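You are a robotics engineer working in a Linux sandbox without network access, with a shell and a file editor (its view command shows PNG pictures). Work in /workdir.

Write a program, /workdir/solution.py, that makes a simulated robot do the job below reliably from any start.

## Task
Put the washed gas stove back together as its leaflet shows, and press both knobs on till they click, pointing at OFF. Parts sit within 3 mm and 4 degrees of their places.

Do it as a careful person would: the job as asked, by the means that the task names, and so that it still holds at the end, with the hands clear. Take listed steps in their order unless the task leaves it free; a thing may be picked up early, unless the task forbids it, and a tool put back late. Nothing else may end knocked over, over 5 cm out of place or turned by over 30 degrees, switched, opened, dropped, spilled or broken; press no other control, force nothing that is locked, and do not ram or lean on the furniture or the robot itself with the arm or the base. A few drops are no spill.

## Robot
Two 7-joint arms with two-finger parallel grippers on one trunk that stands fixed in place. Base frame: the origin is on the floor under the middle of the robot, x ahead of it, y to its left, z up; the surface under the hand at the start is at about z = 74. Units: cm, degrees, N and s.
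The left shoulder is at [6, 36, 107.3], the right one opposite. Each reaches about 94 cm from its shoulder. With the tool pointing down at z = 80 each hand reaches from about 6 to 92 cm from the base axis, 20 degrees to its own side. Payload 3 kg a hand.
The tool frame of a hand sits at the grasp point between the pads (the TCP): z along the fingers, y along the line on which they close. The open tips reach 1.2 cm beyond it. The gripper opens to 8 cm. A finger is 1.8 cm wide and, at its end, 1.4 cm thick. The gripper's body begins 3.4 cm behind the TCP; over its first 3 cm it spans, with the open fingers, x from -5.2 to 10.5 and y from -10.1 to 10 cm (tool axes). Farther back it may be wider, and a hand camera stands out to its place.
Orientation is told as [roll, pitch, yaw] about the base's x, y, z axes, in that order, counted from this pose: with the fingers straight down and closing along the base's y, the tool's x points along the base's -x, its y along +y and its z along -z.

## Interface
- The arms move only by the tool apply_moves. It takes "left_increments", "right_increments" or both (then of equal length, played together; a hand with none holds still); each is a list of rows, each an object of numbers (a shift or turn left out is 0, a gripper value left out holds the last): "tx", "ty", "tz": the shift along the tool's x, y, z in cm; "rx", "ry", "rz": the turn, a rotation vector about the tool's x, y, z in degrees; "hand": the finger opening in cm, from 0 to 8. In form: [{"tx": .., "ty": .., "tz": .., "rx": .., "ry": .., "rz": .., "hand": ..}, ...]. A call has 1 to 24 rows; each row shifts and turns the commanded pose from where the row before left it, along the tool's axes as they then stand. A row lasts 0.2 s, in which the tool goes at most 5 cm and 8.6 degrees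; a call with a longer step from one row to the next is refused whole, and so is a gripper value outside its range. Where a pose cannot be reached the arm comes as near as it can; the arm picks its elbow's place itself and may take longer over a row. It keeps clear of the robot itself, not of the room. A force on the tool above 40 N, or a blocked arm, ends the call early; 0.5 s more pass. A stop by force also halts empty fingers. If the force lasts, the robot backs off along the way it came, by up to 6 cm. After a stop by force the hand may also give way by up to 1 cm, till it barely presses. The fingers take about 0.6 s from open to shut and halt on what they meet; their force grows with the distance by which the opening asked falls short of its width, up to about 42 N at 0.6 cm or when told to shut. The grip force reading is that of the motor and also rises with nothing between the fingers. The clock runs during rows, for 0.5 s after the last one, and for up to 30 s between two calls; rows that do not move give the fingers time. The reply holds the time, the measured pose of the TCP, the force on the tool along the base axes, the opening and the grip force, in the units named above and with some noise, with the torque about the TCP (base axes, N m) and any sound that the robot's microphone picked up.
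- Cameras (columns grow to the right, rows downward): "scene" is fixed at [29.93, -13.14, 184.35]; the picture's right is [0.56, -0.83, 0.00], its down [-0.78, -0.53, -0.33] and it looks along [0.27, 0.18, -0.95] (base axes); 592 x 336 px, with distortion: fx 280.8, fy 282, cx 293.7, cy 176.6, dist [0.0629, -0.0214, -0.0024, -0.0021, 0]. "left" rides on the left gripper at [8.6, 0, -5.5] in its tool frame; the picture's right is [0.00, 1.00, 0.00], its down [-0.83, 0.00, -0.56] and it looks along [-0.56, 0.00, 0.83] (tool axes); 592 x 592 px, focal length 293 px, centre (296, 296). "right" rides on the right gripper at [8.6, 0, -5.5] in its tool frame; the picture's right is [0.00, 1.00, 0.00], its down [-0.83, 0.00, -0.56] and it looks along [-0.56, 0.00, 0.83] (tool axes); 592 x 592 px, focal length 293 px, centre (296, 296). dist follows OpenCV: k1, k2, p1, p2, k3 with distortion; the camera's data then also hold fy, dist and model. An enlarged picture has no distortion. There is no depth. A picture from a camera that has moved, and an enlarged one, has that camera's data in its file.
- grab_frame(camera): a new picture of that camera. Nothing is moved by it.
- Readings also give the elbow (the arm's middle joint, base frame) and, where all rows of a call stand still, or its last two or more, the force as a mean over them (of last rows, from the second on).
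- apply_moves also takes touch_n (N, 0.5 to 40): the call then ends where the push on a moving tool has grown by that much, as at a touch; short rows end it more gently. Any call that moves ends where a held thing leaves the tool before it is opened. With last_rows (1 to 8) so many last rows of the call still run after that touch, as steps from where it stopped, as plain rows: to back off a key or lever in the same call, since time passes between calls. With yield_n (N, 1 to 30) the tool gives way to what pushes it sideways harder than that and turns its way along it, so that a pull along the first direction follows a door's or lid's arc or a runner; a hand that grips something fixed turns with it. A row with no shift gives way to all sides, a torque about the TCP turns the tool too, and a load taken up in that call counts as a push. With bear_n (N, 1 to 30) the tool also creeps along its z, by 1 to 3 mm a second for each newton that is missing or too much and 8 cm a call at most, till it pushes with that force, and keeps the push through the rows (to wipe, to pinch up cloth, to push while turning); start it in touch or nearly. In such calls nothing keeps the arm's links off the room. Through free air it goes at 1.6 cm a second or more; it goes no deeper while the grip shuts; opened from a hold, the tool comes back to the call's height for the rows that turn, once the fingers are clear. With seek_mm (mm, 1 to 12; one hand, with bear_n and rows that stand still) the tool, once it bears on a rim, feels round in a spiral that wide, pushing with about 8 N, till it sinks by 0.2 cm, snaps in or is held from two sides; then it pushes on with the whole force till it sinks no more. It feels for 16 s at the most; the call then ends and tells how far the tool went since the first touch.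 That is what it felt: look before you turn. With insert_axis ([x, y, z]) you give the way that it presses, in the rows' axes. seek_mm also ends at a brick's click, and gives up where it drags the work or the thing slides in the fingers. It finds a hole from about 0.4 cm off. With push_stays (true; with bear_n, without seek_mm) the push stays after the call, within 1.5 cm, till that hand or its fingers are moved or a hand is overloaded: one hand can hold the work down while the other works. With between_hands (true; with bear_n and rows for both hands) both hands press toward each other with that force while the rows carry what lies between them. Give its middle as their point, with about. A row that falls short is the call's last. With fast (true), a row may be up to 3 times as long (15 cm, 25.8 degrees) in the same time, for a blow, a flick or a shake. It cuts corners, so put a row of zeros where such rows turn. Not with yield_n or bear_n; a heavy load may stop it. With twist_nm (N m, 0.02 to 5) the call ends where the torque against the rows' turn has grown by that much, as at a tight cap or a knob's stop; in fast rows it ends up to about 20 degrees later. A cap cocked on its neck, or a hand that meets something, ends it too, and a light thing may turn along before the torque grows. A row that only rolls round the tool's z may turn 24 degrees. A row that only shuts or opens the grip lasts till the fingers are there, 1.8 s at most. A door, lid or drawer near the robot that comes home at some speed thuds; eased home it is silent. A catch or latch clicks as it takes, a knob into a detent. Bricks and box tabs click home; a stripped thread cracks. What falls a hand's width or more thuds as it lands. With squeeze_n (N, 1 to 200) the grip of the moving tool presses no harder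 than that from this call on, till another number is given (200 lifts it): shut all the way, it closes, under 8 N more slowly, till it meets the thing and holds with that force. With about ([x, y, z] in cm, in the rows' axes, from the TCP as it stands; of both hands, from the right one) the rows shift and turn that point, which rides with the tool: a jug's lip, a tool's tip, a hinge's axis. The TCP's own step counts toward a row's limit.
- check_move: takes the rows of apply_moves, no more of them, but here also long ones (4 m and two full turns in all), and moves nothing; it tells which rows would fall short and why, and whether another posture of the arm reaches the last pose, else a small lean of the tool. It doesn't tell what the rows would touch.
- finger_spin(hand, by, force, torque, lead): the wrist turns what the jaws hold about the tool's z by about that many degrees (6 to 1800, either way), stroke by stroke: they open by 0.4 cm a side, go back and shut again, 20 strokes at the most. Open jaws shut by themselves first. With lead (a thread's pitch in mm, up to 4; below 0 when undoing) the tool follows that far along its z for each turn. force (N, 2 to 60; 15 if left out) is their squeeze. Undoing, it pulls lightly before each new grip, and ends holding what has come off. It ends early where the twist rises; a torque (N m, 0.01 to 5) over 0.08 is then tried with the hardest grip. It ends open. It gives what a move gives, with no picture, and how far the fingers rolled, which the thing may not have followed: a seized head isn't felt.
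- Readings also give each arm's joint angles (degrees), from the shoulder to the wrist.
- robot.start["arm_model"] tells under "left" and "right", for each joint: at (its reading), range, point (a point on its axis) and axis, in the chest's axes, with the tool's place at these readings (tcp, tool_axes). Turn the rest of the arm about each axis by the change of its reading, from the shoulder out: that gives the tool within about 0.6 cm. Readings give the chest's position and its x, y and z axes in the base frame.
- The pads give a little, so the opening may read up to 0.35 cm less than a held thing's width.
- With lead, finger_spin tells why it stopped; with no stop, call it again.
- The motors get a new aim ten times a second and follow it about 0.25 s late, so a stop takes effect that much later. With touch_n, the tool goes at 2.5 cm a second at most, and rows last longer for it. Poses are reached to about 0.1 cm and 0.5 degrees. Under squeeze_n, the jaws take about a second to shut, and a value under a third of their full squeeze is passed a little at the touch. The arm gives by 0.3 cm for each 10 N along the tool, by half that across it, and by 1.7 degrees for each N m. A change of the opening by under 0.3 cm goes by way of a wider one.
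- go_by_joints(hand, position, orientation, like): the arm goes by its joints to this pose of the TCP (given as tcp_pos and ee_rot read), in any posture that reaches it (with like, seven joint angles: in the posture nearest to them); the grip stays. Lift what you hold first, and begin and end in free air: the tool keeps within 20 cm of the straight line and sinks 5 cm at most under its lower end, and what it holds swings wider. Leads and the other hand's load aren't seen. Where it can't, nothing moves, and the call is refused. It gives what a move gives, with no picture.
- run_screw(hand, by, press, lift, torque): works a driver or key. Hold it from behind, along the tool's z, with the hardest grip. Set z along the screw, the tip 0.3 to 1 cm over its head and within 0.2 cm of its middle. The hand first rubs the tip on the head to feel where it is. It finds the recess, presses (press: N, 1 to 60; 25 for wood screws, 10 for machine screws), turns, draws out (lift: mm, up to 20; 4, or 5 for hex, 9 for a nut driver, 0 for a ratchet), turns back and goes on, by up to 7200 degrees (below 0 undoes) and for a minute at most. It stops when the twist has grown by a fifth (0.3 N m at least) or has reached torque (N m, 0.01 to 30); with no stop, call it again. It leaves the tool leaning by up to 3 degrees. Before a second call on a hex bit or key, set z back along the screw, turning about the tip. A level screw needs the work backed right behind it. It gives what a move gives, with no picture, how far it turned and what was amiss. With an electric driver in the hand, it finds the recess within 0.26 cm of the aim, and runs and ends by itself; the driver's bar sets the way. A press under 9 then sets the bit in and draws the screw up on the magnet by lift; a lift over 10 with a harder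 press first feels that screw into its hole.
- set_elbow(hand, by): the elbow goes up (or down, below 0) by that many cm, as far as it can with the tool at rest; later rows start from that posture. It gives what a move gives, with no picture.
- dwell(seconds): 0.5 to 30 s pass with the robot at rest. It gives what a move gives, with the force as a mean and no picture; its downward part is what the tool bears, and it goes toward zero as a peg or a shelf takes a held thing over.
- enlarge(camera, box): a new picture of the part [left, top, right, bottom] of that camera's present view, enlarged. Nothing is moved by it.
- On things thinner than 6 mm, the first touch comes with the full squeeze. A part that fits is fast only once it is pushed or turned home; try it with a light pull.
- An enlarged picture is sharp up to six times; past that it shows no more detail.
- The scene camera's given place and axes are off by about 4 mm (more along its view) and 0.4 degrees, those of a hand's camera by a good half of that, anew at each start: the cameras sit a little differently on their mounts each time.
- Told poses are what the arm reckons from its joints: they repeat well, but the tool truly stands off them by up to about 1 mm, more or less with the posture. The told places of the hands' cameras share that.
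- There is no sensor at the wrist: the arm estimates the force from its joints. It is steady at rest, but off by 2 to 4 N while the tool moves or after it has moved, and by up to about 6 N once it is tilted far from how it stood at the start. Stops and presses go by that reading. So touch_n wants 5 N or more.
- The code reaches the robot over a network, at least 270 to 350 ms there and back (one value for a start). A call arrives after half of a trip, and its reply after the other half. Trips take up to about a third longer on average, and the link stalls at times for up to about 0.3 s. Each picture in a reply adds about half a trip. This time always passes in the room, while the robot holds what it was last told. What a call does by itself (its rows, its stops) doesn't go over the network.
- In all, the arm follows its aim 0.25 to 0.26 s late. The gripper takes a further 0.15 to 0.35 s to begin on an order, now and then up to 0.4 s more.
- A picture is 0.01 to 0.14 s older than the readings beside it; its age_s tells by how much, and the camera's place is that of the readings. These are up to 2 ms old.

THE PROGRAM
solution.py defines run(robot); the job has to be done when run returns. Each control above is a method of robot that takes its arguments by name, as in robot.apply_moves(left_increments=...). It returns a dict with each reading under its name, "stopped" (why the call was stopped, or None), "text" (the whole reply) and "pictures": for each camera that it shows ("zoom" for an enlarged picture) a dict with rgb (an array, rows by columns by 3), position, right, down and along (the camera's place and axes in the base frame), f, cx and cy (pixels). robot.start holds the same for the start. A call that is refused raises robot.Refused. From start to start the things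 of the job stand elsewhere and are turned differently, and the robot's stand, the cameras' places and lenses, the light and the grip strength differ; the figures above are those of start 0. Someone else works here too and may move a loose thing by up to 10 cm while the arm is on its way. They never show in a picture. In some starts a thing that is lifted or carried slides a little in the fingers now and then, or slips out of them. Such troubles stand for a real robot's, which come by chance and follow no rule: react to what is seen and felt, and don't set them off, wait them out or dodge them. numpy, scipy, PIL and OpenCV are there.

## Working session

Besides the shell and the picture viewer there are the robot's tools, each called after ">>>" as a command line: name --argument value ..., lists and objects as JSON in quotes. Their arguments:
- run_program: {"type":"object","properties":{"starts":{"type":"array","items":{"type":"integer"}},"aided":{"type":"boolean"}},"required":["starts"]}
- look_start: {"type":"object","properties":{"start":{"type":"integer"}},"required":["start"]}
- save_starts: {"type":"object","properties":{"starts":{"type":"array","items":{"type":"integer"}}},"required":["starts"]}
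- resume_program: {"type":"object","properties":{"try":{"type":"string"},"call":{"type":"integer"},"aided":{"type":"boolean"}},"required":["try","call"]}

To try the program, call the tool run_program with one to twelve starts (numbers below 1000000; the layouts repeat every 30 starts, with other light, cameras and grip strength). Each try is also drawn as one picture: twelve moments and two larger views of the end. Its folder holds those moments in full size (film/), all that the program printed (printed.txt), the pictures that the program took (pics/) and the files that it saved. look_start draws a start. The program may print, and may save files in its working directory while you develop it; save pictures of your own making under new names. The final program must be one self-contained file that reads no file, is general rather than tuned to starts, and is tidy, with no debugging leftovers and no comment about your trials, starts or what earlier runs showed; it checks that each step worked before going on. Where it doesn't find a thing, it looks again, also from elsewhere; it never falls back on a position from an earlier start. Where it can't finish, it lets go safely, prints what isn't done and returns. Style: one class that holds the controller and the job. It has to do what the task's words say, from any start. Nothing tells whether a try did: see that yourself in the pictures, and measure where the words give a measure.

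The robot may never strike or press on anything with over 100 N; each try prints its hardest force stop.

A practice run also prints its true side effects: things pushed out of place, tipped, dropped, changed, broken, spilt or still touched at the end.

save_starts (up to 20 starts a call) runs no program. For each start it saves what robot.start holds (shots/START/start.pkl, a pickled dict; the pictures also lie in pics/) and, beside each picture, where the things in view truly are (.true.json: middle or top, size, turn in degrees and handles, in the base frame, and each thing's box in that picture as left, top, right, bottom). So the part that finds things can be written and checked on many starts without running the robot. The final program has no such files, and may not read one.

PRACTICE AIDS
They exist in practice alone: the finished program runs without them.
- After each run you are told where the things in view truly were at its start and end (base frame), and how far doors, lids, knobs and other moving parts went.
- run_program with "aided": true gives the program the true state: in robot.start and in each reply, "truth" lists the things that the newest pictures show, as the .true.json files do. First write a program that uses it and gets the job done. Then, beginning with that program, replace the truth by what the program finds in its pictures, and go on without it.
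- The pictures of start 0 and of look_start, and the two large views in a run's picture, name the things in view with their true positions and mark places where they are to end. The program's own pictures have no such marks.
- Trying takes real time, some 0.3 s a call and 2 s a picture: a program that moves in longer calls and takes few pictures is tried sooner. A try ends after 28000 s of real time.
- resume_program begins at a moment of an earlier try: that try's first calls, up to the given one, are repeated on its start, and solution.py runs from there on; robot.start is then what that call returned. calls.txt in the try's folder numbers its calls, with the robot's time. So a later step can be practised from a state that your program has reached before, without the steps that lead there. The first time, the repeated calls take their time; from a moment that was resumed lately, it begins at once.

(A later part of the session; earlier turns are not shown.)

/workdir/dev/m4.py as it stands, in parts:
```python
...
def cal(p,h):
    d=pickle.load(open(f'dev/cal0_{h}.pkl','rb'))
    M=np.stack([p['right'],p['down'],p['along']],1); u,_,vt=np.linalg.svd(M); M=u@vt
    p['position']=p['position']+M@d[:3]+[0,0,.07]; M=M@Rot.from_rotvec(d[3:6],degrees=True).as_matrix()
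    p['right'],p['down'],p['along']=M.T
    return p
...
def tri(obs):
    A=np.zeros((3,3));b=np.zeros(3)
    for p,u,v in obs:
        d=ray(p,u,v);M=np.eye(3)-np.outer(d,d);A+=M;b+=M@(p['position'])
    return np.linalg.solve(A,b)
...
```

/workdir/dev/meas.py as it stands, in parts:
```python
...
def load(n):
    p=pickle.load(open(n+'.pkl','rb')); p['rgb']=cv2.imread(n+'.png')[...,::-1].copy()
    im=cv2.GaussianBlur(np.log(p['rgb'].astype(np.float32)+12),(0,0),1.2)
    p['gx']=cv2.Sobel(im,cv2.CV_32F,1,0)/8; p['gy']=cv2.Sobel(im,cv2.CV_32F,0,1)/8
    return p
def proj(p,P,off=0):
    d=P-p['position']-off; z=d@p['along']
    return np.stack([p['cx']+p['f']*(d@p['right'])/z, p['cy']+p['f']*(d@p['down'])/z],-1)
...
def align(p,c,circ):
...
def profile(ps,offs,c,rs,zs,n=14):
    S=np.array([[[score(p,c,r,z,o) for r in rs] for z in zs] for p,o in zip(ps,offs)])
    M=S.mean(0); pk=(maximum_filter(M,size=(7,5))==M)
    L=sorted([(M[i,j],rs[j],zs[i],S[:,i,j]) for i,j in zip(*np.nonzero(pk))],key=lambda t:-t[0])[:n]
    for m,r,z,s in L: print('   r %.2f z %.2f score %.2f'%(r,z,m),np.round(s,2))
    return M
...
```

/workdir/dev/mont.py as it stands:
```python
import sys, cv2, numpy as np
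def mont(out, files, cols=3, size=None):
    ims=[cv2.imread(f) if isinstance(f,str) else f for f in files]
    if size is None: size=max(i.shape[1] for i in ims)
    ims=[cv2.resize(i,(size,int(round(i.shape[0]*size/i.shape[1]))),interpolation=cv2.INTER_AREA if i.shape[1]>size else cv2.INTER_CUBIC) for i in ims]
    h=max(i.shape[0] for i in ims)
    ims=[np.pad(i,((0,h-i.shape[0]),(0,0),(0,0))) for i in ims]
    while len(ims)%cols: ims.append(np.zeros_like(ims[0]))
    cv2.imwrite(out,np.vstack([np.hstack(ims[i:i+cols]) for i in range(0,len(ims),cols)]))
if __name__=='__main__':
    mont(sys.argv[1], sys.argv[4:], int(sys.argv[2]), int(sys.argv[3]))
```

```bash
cd /workdir; R=$(ls -d runs/* | tail -1); cat $R/printed.txt | cut -c1-330 | head -90
```

```text
drip_ring at t 7.6 [53.78, 41.06, 76.16] [0.2, -0.2, 0.2] F [2.3, -0.8, 3.5] [-0.01, 0.1, -0.01] w 0.96 0.1 {}
 shut t 8.9 [53.69, 41.09, 76.09] [0.2, -0.3, 0.1] F [1.9, 0.1, 3.2] [-0.04, 0.1, -0.16] w 0.31 41.7 {}
    truth drip ring [53.7, 36.3, 75.0] -88.0 0 [74.0, 76.0]
 up t 11.6 [53.7, 41.2, 91.85] [0.0, 0.2, 0.2] F [0.2, 1.4, -0.9] [-0.12, 0.04, 0.01] w 0.31 41.7 {}
    truth drip ring [53.7, 36.4, 90.8] -88.0 0 [89.7, 91.9]
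 hover t 15.7 [65.36, 15.78, 85.43] [-0.3, 0.0, -0.2] F [1.3, 1.0, -0.7] [0.1, 0.15, -0.14] w 0.25 41.7 {}
    truth drip ring [65.3, 11.0, 84.1] -86.0 0 [83.0, 85.2]
STOP apply_moves stopped in row 1 (left hand): the force on the tool changed by as much as was asked; the commanded pose now lies on the row's line, as far along as the tool got
 down t 18.6 [65.33, 15.82, 82.45] [-0.1, -0.1, 0.1] F [0.3, 1.9, 0.0] [-0.03, -0.03, -0.03] w 0.25 42.5 {'stopped': "stopped in row 1 (left hand): the force on the tool changed by as much as was asked; the commanded pose now lies on the row's line, as far along as the tool got", 'stopped in row 1 (left hand)': "the force on the
    truth drip ring [65.3, 11.0, 81.2] -86.0 0 [80.2, 82.2]
 open t 20.6 [65.35, 15.83, 82.45] [-0.1, -0.1, 0.1] F [0.1, 1.4, 0.7] [-0.1, -0.06, -0.04] w 0.71 0.0 {}
    truth drip ring [65.3, 11.0, 81.2] -86.0 0 [80.2, 82.2]
burner_base at t 28.6 [76.19, 39.13, 76.74] [-0.1, 0.2, -0.1] F [0.9, 0.5, -0.6] [-0.05, 0.03, -0.1] w 1.52 0.0 {}
 shut t 30.0 [76.2, 39.14, 76.75] [-0.1, 0.2, -0.1] F [1.3, 0.9, -0.7] [-0.09, 0.11, -0.09] w 0.4 41.9 {}
    truth burner base [76.2, 35.0, 75.1] 100.0 0 [74.0, 76.2]
 up t 32.6 [76.12, 39.18, 91.97] [0.0, 0.3, -0.1] F [-0.7, 0.4, -1.6] [0.08, -0.09, -0.07] w 0.4 42.4 {}
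    truth burner base [76.1, 35.1, 90.4] 100.0 0 [89.3, 91.5]
 hover t 36.4 [65.38, 15.08, 86.62] [-0.2, -0.3, 0.1] F [0.6, 1.5, -2.2] [-0.12, 0.02, -0.01] w 0.37 41.7 {}
    truth burner base [65.0, 10.9, 83.2] 96.0 19 [80.4, 86.1]
STOP apply_moves stopped in row 1 (left hand): the held thing left the tool; the commanded pose is now the measured one
 down t 37.9 [65.32, 15.11, 86.52] [-0.2, -0.2, 0.1] F [0.4, 1.3, -1.2] [-0.1, -0.04, -0.05] w 0.0 31.3 {'stopped': 'stopped in row 1 (left hand): the held thing left the tool; the commanded pose is now the measured one', 'stopped in row 1 (left hand)': 'the held thing left the tool; the commanded pose is now the measured one'}
    truth burner base [65.0, 10.9, 83.2] 95.0 19 [80.4, 86.0]
 open t 40.3 [65.32, 15.12, 86.52] [-0.2, -0.2, 0.1] F [0.4, 1.7, -1.1] [-0.1, -0.07, -0.08] w 1.21 0.0 {}
    truth burner base [65.0, 10.9, 83.2] 95.0 19 [80.4, 86.0]
brass_flame_ring at t 48.2 [81.36, 44.33, 76.29] [0.0, 0.0, -0.1] F [0.9, 0.2, -1.3] [0.13, 0.28, 0.1] w 2.39 0.0 {}
 shut t 49.5 [81.35, 44.3, 76.17] [-0.1, 0.0, -0.1] F [1.2, -0.8, -1.8] [0.3, -0.01, 0.0] w 1.58 41.7 {}
    truth brass flame ring [81.3, 48.1, 74.9] 96.0 0 [74.0, 75.8]
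 up t 52.1 [81.19, 44.27, 92.03] [-0.2, -0.2, -0.1] F [-0.6, 0.5, -3.6] [-0.14, 0.07, 0.03] w 1.58 41.8 {}
    truth brass flame ring [81.2, 48.1, 90.8] 96.0 0 [89.8, 91.7]
 hover t 56.3 [65.36, 7.16, 87.78] [0.0, -0.1, 0.1] F [0.4, 1.2, -3.0] [-0.13, 0.05, -0.1] w 1.58 41.5 {}
    truth brass flame ring [65.3, 11.0, 86.4] 97.0 0 [85.5, 87.3]
STOP apply_moves stopped in row 1 (left hand): the force on the tool changed by as much as was asked; the commanded pose now lies on the row's line, as far along as the tool got
 down t 59.4 [65.31, 7.22, 84.48] [-0.1, -0.1, 0.2] F [1.5, -0.5, -2.4] [0.05, 0.1, -0.11] w 1.58 42.4 {'stopped': "stopped in row 1 (left hand): the force on the tool changed by as much as was asked; the commanded pose now lies on the row's line, as far along as the tool got", 'stopped in row 1 (left hand)': "the force on the t
    truth brass flame ring [65.3, 11.0, 83.2] 97.0 0 [82.3, 84.1]
 open t 61.4 [65.23, 7.21, 84.49] [-0.1, 0.0, 0.2] F [1.4, -0.3, -0.2] [0.12, 0.2, -0.01] w 2.17 0.2 {}
    truth brass flame ring [65.3, 11.0, 83.2] 97.0 0 [82.3, 84.1]
burner_ring_cover at t 73.9 [76.97, -16.11, 75.4] [-0.1, -0.2, 0.0] F [-2.0, -0.3, -0.1] [-0.01, -0.04, 0.19] w 3.22 0.0 {}
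 shut t 75.4 [76.99, -16.11, 75.43] [-0.1, -0.3, 0.0] F [-1.4, 0.2, -0.5] [-0.04, 0.0, 0.12] w 2.39 42.2 {}
    truth burner ring cover [77.0, -12.6, 74.6] 110.0 0 [74.0, 75.1]
 up t 78.0 [76.81, -16.13, 92.02] [0.1, 0.0, 0.0] F [-1.5, -0.6, -3.0] [0.06, -0.08, -0.07] w 2.36 41.8 {}
    truth burner ring cover [76.8, -12.6, 90.9] 111.0 0 [90.3, 91.4]
 hover t 81.8 [65.33, 7.5, 88.29] [0.1, -0.1, 0.0] F [-1.1, 0.1, -1.8] [-0.11, 0.03, -0.05] w 2.36 42.2 {}
    truth burner ring cover [65.3, 11.0, 87.1] 111.0 0 [86.6, 87.7]
STOP apply_moves stopped in row 1 (right hand): the force on the tool changed by as much as was asked; the commanded pose now lies on the row's line, as far along as the tool got
 down t 84.8 [65.29, 7.43, 85.31] [0.1, -0.1, 0.0] F [-1.4, -1.7, -0.4] [0.13, 0.13, 0.08] w 2.36 42.1 {'stopped': "stopped in row 1 (right hand): the force on the tool changed by as much as was asked; the commanded pose now lies on the row's line, as far along as the tool got", 'stopped in row 1 (right hand)': "the force on the
    truth burner ring cover [65.3, 11.0, 84.2] 111.0 0 [83.6, 84.7]
 open t 86.7 [65.31, 7.43, 85.3] [-0.2, 0.3, 0.0] F [-2.1, -1.6, -0.4] [0.15, 0.08, 0.08] w 2.98 0.0 {}
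    truth burner ring cover [65.3, 11.0, 84.1] 111.0 0 [83.6, 84.7]
brass_crown at t 94.9 [84.19, -26.07, 77.83] [-0.3, -8.1, -0.2] F [-1.8, -0.8, -0.5] [0.17, -0.14, 0.14] w 5.46 0.0 {}
 shut t 96.8 [84.22, -26.11, 77.87] [0.3, -8.2, -0.3] F [-1.3, 0.6, -1.0] [0.1, 0.0, 0.04] w 4.03 42.4 {}
    truth brass crown [84.2, -26.1, 75.7] 73.0 0 [74.0, 77.4]
 up t 99.3 [84.18, -26.05, 91.88] [-0.2, -7.7, 0.3] F [-0.7, -1.4, -2.5] [0.18, -0.02, 0.01] w 4.03 41.8 {}
    truth brass crown [84.2, -26.1, 89.8] 73.0 1 [88.1, 91.6]
 hover t 103.8 [65.24, 11.05, 88.56] [0.4, -8.0, -0.1] F [-0.8, -0.1, -2.3] [-0.11, 0.05, -0.09] w 4.03 41.8 {}
    truth brass crown [65.2, 11.0, 86.4] 73.0 0 [84.7, 88.1]
 down t 106.2 [65.3, 10.95, 86.01] [0.0, -8.1, 0.0] F [-1.8, -1.3, 0.8] [0.19, -0.07, 0.15] w 4.03 42.0 {}
    truth brass crown [65.3, 10.9, 83.8] 73.0 0 [82.1, 85.6]
 open t 108.2 [65.32, 10.95, 86.01] [-0.2, -7.7, 0.0] F [-0.8, -0.5, 4.3] [0.08, 0.04, 0.1] w 4.8 0.0 {}
    truth brass crown [65.3, 11.0, 83.1] 73.0 0 [81.4, 84.8]
crown_cover at t 116.1 [73.37, -23.33, 75.9] [0.0, 0.3, -0.3] F [-3.2, -0.8, 0.7] [0.13, -0.25, -0.04] w 5.83 0.0 {}
 shut t 118.3 [73.38, -23.35, 75.91] [-0.1, 0.3, -0.3] F [-3.0, -1.2, 0.6] [0.17, -0.22, -0.07] w 4.28 41.5 {}
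    truth crown cover [73.4, -23.4, 74.8] 47.0 0 [74.0, 75.5]
 up t 120.9 [73.35, -23.45, 91.93] [0.0, 0.0, 0.2] F [-0.7, 0.4, -1.9] [0.21, -0.02, 0.13] w 4.28 42.0 {}
    truth crown cover [73.4, -23.5, 90.8] 47.0 0 [90.1, 91.6]
 hover t 125.0 [65.25, 11.06, 89.17] [-0.2, 0.0, 0.1] F [-2.2, -2.1, -2.1] [0.36, -0.12, 0.06] w 4.28 41.9 {}
    truth crown cover [65.3, 11.0, 88.0] 47.0 0 [87.2, 88.8]
STOP apply_moves stopped in row 1 (right hand): the force on the tool changed by as much as was asked; the commanded pose now lies on the row's line, as far along as the tool got
 down t 128.2 [65.29, 11.04, 85.99] [-0.2, 0.0, 0.1] F [0.2, -0.8, -0.4] [-0.04, 0.03, 0.19] w 4.28 41.6 {'stopped': "stopped in row 1 (right hand): the force on the tool changed by as much as was asked; the commanded pose now lies on the row's line, as far along as the tool got", 'stopped in row 1 (right hand)': "the force on t
    truth crown cover [65.4, 11.0, 84.9] 47.0 0 [84.1, 85.6]
 open t 130.4 [65.28, 11.04, 85.99] [-0.2, 0.0, -0.4] F [-0.1, -1.0, -0.8] [-0.01, 0.04, 0.17] w 5.18 0.1 {}
    truth crown cover [65.4, 11.0, 84.8] 47.0 0 [84.1, 85.6]
pan_support at t 140.3 [46.49, -26.08, 78.96] [0.0, 0.1, 39.1] F [-2.5, -1.9, -1.7] [0.18, 0.06, 0.18] w 2.48 0.0 {}
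 shut t 141.9 [46.47, -26.07, 78.98] [0.0, 0.1, 39.1] F [-1.1, -1.3, 0.8] [-0.15, 0.42, 0.1] w 0.59 41.9 {}
    truth pan support [50.4, -22.9, 76.6] 84.0 0 [74.0, 79.2]
 up t 145.0 [46.4, -26.0, 92.02] [-0.1, 0.1, 38.6] F [-1.1, 0.2, -4.5] [-0.21, -0.03, -0.06] w 0.59 42.0 {}
    truth pan support [50.3, -22.9, 89.6] 84.0 0 [87.0, 92.3]
 hover t 150.1 [61.76, 7.5, 89.62] [0.4, 0.2, 45.0] F [-0.7, -1.7, -4.4] [0.14, 0.12, 0.06] w 0.59 41.9 {}
    truth pan support [65.3, 11.0, 87.2] 90.0 0 [84.5, 89.9]
STOP apply_moves stopped in row 1 (right hand): the force on the tool changed by as much as was asked; the commanded pose now lies on the row's line, as far along as the tool got
 down t 153.3 [61.78, 7.47, 86.48] [-0.2, -0.1, 45.0] F [-0.8, -0.2, -2.6] [0.03, 0.04, 0.01] w 0.59 42.0 {'stopped': "stopped in row 1 (right hand): the force on the tool changed by as much as was asked; the commanded pose now lies on the row's line, as far along as the tool got", 'stopped in row 1 (right hand)': "the force on 
    truth pan support [65.4, 11.0, 84.1] 90.0 0 [81.5, 86.7]
 open t 155.2 [61.79, 7.47, 86.5] [-0.2, -0.1, 45.0] F [-1.5, -1.1, 0.2] [0.19, -0.16, -0.04] w 1.98 0.1 {}
    truth pan support [65.4, 11.0, 84.1] 90.0 0 [81.5, 86.7]
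stove_knob at t 166.5 [68.93, 49.13, 75.77] [0.1, -0.3, -8.8] F [-0.6, 1.2, -1.1] [0.12, -0.2, 0.12] w 5.46 0.0 {}
 shut t 167.9 [68.92, 49.13, 75.77] [0.1, -0.3, -8.8] F [-0.3, 1.1, -1.0] [0.13, -0.13, 0.12] w 3.1 41.9 {}
    truth stove knob [37.2, 46.8, 75.1] -45.0 0 [74.0, 76.3]
    truth stove knob [68.9, 49.2, 75.2] -99.0 0 [74.0, 76.3]
 up t 170.5 [68.92, 49.03, 91.99] [0.2, 0.1, -8.8] F [1.3, 0.9, -1.9] [-0.09, 0.01, -0.1] w 3.1 42.0 {}
    truth stove knob [37.2, 46.8, 75.1] -45.0 0 [74.0, 76.3]
    truth stove knob [68.9, 49.1, 91.4] -99.0 0 [90.2, 92.6]
```

```bash
cd /workdir && R=runs/005_start0; grep -A0 -n "burner base" $R/printed.txt | tail -2; python3 dev/mont.py pics/a.png 4 440 $R/burner_base_{1,2,3,4}.png $R/{drip_ring,brass_flame_ring,burner_ring_cover,brass_crown,crown_cover,pan_support,stove_knob}_2.png $R/stove_knob_4.png
```

```text
--
24:    truth burner base [65.0, 10.9, 83.2] 95.0 19 [80.4, 86.0]
```

View /workdir/pics/a.png

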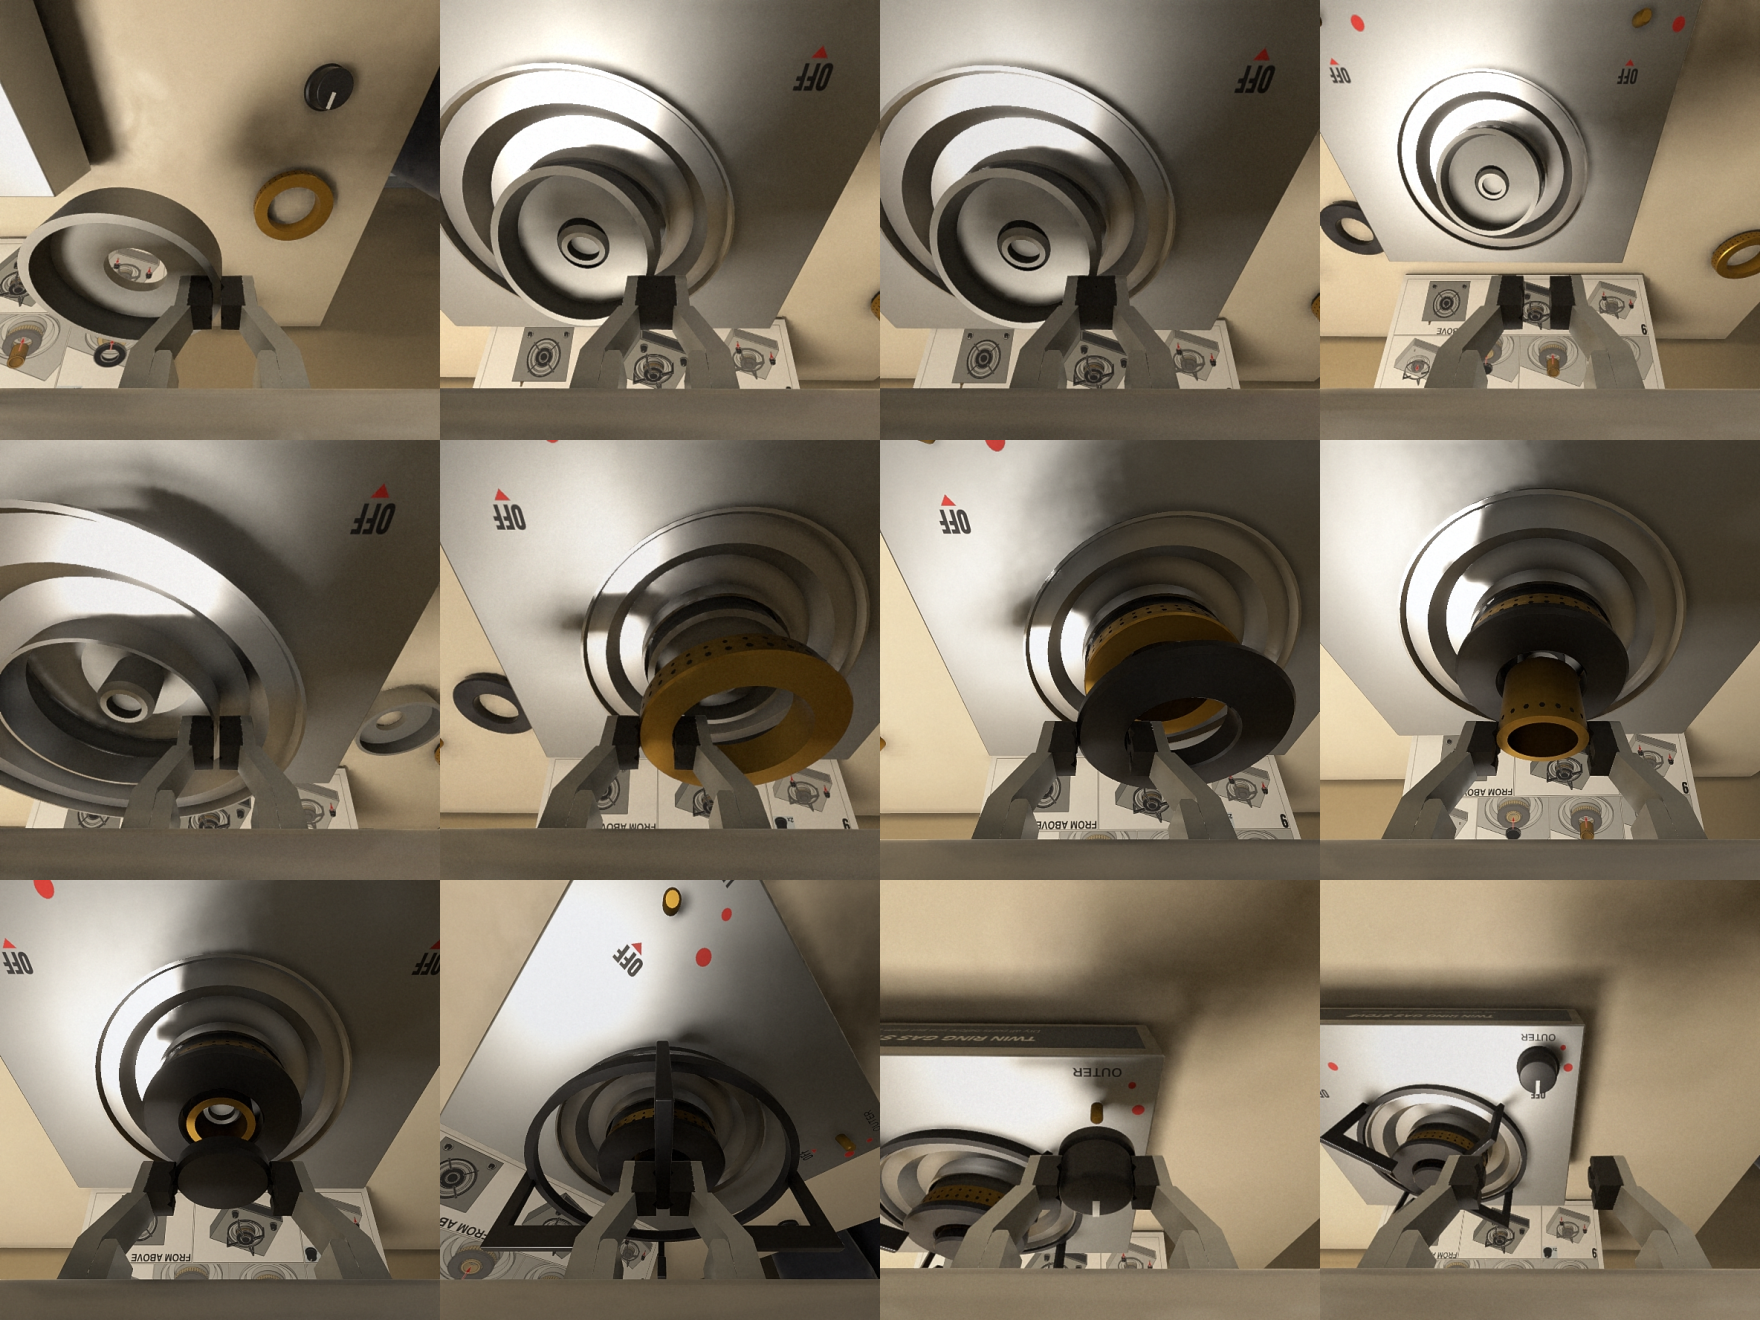

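```bash
cd /workdir && cat > dev/m6.py <<'EOF'
import sys; sys.path.insert(0,'dev')
from m4 import *
np.set_printoptions(precision=2,suppress=True)
def ortho(p,c,z,half,s):
    xs=np.arange(half,-half,-1/s); X,Y=np.meshgrid(xs,xs,indexing='ij')
    uv=proj(p,np.stack([X+c[0],Y+c[1],X*0+z],-1)).astype(np.float32)
    return cv2.remap(p['rgb'][...,::-1].copy(),uv,None,cv2.INTER_CUBIC),xs
def blobs(p,c,z,half,s,f):
    im,xs=ortho(p,c,z,half,s); m=f(im.astype(float)).astype(np.uint8)
    n,l,st,ce=cv2.connectedComponentsWithStats(m)
    for i in range(1,n):
        if st[i,4]>.05*s*s: print('  x %.2f..%.2f y %.2f..%.2f'%(half-(st[i,1]+st[i,3]-.5)/s,half-(st[i,1]-.5)/s,half-(st[i,0]+st[i,2]-.5)/s,half-(st[i,0]-.5)/s))
    return im
red=lambda im:(im[...,2]>1.6*im[...,1])&(im[...,2]>1.6*im[...,0])&(im[...,0]>.7*im[...,1])
p=cal(load('runs/003_start0/spindle_top'),'right'); c=(65.357-11.2,11.086-10.6)
blobs(p,c,81.5,4,100,red)
blobs(p,c,83.0,4,100,lambda im:(im[...,2]>170)&(im[...,0]<90))
a,b=p,cal(load('runs/003_start0/spindle_obl'),'right')
print(tri([(a,259,811-592),(b,834.5-592,961-592)])-[65.357,11.086,74])
profile([a,b],[0,0],tri([(a,259,811-592),(b,834.5-592,961-592)]),np.arange(.2,.55,.01),np.arange(81.3,83.2,.05),4)
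for h,c in (('left',(65.216,10.937)),('right',(65.357,11.086))):
    p=cal(load(f'runs/004_start0/cal_{h}_0'),h)
    im,xs=ortho(p,c,81.5,17,40); g=cv2.GaussianBlur(np.log(im.astype(np.float32)+12),(0,0),2)
    gx=np.abs(np.diff(g,axis=0)).sum(2)[:,400:960].mean(1); gy=np.abs(np.diff(g,axis=1)).sum(2)[700:1200].mean(0)
    from scipy.signal import find_peaks
    print(h,[(round(xs[i]-.0125,2),round(float(gx[i]),2)) for i in find_peaks(gx,height=.04)[0] if abs(xs[i])>9],[(round(xs[i]-.0125,2),round(float(gy[i]),2)) for i in find_peaks(gy,height=.03)[0] if abs(xs[i])>13])
    blobs(p,c,81.5,17,40,red)
p=cal(load('runs/003_start0/stove_knob_top'),'left')
o=align(p,(68.9,49.1),[(1.8,74.35),(1.45,76.3)])[0];print(o);p['position']=p['position']+o*[1,1,0]
profile([p],[0],(68.9,49.1),np.arange(1.2,2,.01),[76.3],4)
im,xs=ortho(p,(68.9,49.1),76.3,2.2,100); m=(im.min(2)>150); m&=np.hypot(*np.meshgrid(xs,xs))<1.55
r=cv2.minAreaRect(np.argwhere(m).astype(np.float32));print(r,2.2-np.array(r[0])/100)
k=cv2.imread('runs/005_start0/stove_knob_2.png')[290:470,205:385]; k=np.clip((k/255.)**.5*255,0,255).astype(np.uint8)
mont('pics/a.png',[im,k,cv2.imread('runs/003_start0/drip_ring_obl.png')[415:525,485:592]],3,440)
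EOF
python3 dev/m6.py
```

```text
  x 1.98..2.40 y -0.33..0.33
  x -0.29..0.56 y 2.33..3.17
  x -2.00..-1.50 y 1.94..2.41
  x -0.34..0.21 y -0.26..0.29
[-11.28 -10.59   8.91]
   r 0.28 z 82.90 score 0.87 [0.91 0.84]
   r 0.41 z 82.75 score 0.73 [0.86 0.59]
   r 0.39 z 81.50 score 0.71 [0.79 0.64]
   r 0.42 z 82.25 score 0.69 [0.88 0.51]
left [(np.float64(13.56), 0.11), (np.float64(13.31), 0.11), (np.float64(12.44), 0.22), (np.float64(12.19), 0.15), (np.float64(11.84), 0.04), (np.float64(-14.69), 0.41), (np.float64(-15.11), 0.25), (np.float64(-15.34), 0.19), (np.float64(-15.54), 0.21), (np.float64(-15.69), 0.09), (np.float64(-15.84), 0.09), (np.float64(-15.99), 0.14), (np.float64(-16.14), 0.25), (np.float64(-16.56), 0.05)] [(np.float64(14.39), 0.2), (np.float64(14.26), 0.12), (np.float64(-14.31), 0.19), (np.float64(-14.49), 0.13)]
  x -9.09..-8.74 y 10.36..10.81
  x -11.41..-10.56 y 12.89..13.74
  x -11.26..-10.74 y -8.21..-7.64
  x -13.11..-12.61 y 12.49..12.96
right [(np.float64(16.46), 0.04), (np.float64(16.31), 0.04), (np.float64(16.21), 0.04), (np.float64(13.64), 0.15), (np.float64(13.39), 0.15), (np.float64(12.79), 0.05), (np.float64(12.49), 0.47), (np.float64(12.26), 0.35), (np.float64(11.86), 0.04), (np.float64(-14.66), 0.52), (np.float64(-14.81), 0.09), (np.float64(-14.89), 0.05), (np.float64(-15.06), 0.23), (np.float64(-15.34), 0.19), (np.float64(-15.54), 0.25), (np.float64(-15.66), 0.13), (np.float64(-15.81), 0.11), (np.float64(-15.96), 0.13), (np.float64(-16.11), 0.35), (np.float64(-16.24), 0.08), (np.float64(-16.41), 0.05)] [(np.float64(16.89), 0.03), (np.float64(16.84), 0.03), (np.float64(14.66), 0.04), (np.float64(14.49), 0.28), (np.float64(14.34), 0.18), (np.float64(-14.31), 0.27), (np.float64(-14.46), 0.19)]
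  x -9.01..-8.66 y 10.44..10.89
  x -11.34..-10.49 y 12.99..13.84
  x -11.31..-10.71 y -8.19..-7.59
  x -13.06..-12.54 y 12.56..13.06
  x -13.04..-12.71 y -8.59..-8.34
[ 0.14  0.06 -0.17]
   r 1.64 z 76.30 score 0.61 [0.61]
   r 1.47 z 76.30 score 0.57 [0.57]
   r 1.83 z 76.30 score 0.39 [0.39]
   r 1.35 z 76.30 score 0.30 [0.3]
((128.43356323242188, 235.27542114257812), (29.409181594848633, 124.09149932861328), 80.36246490478516) [ 0.92 -0.15]
```

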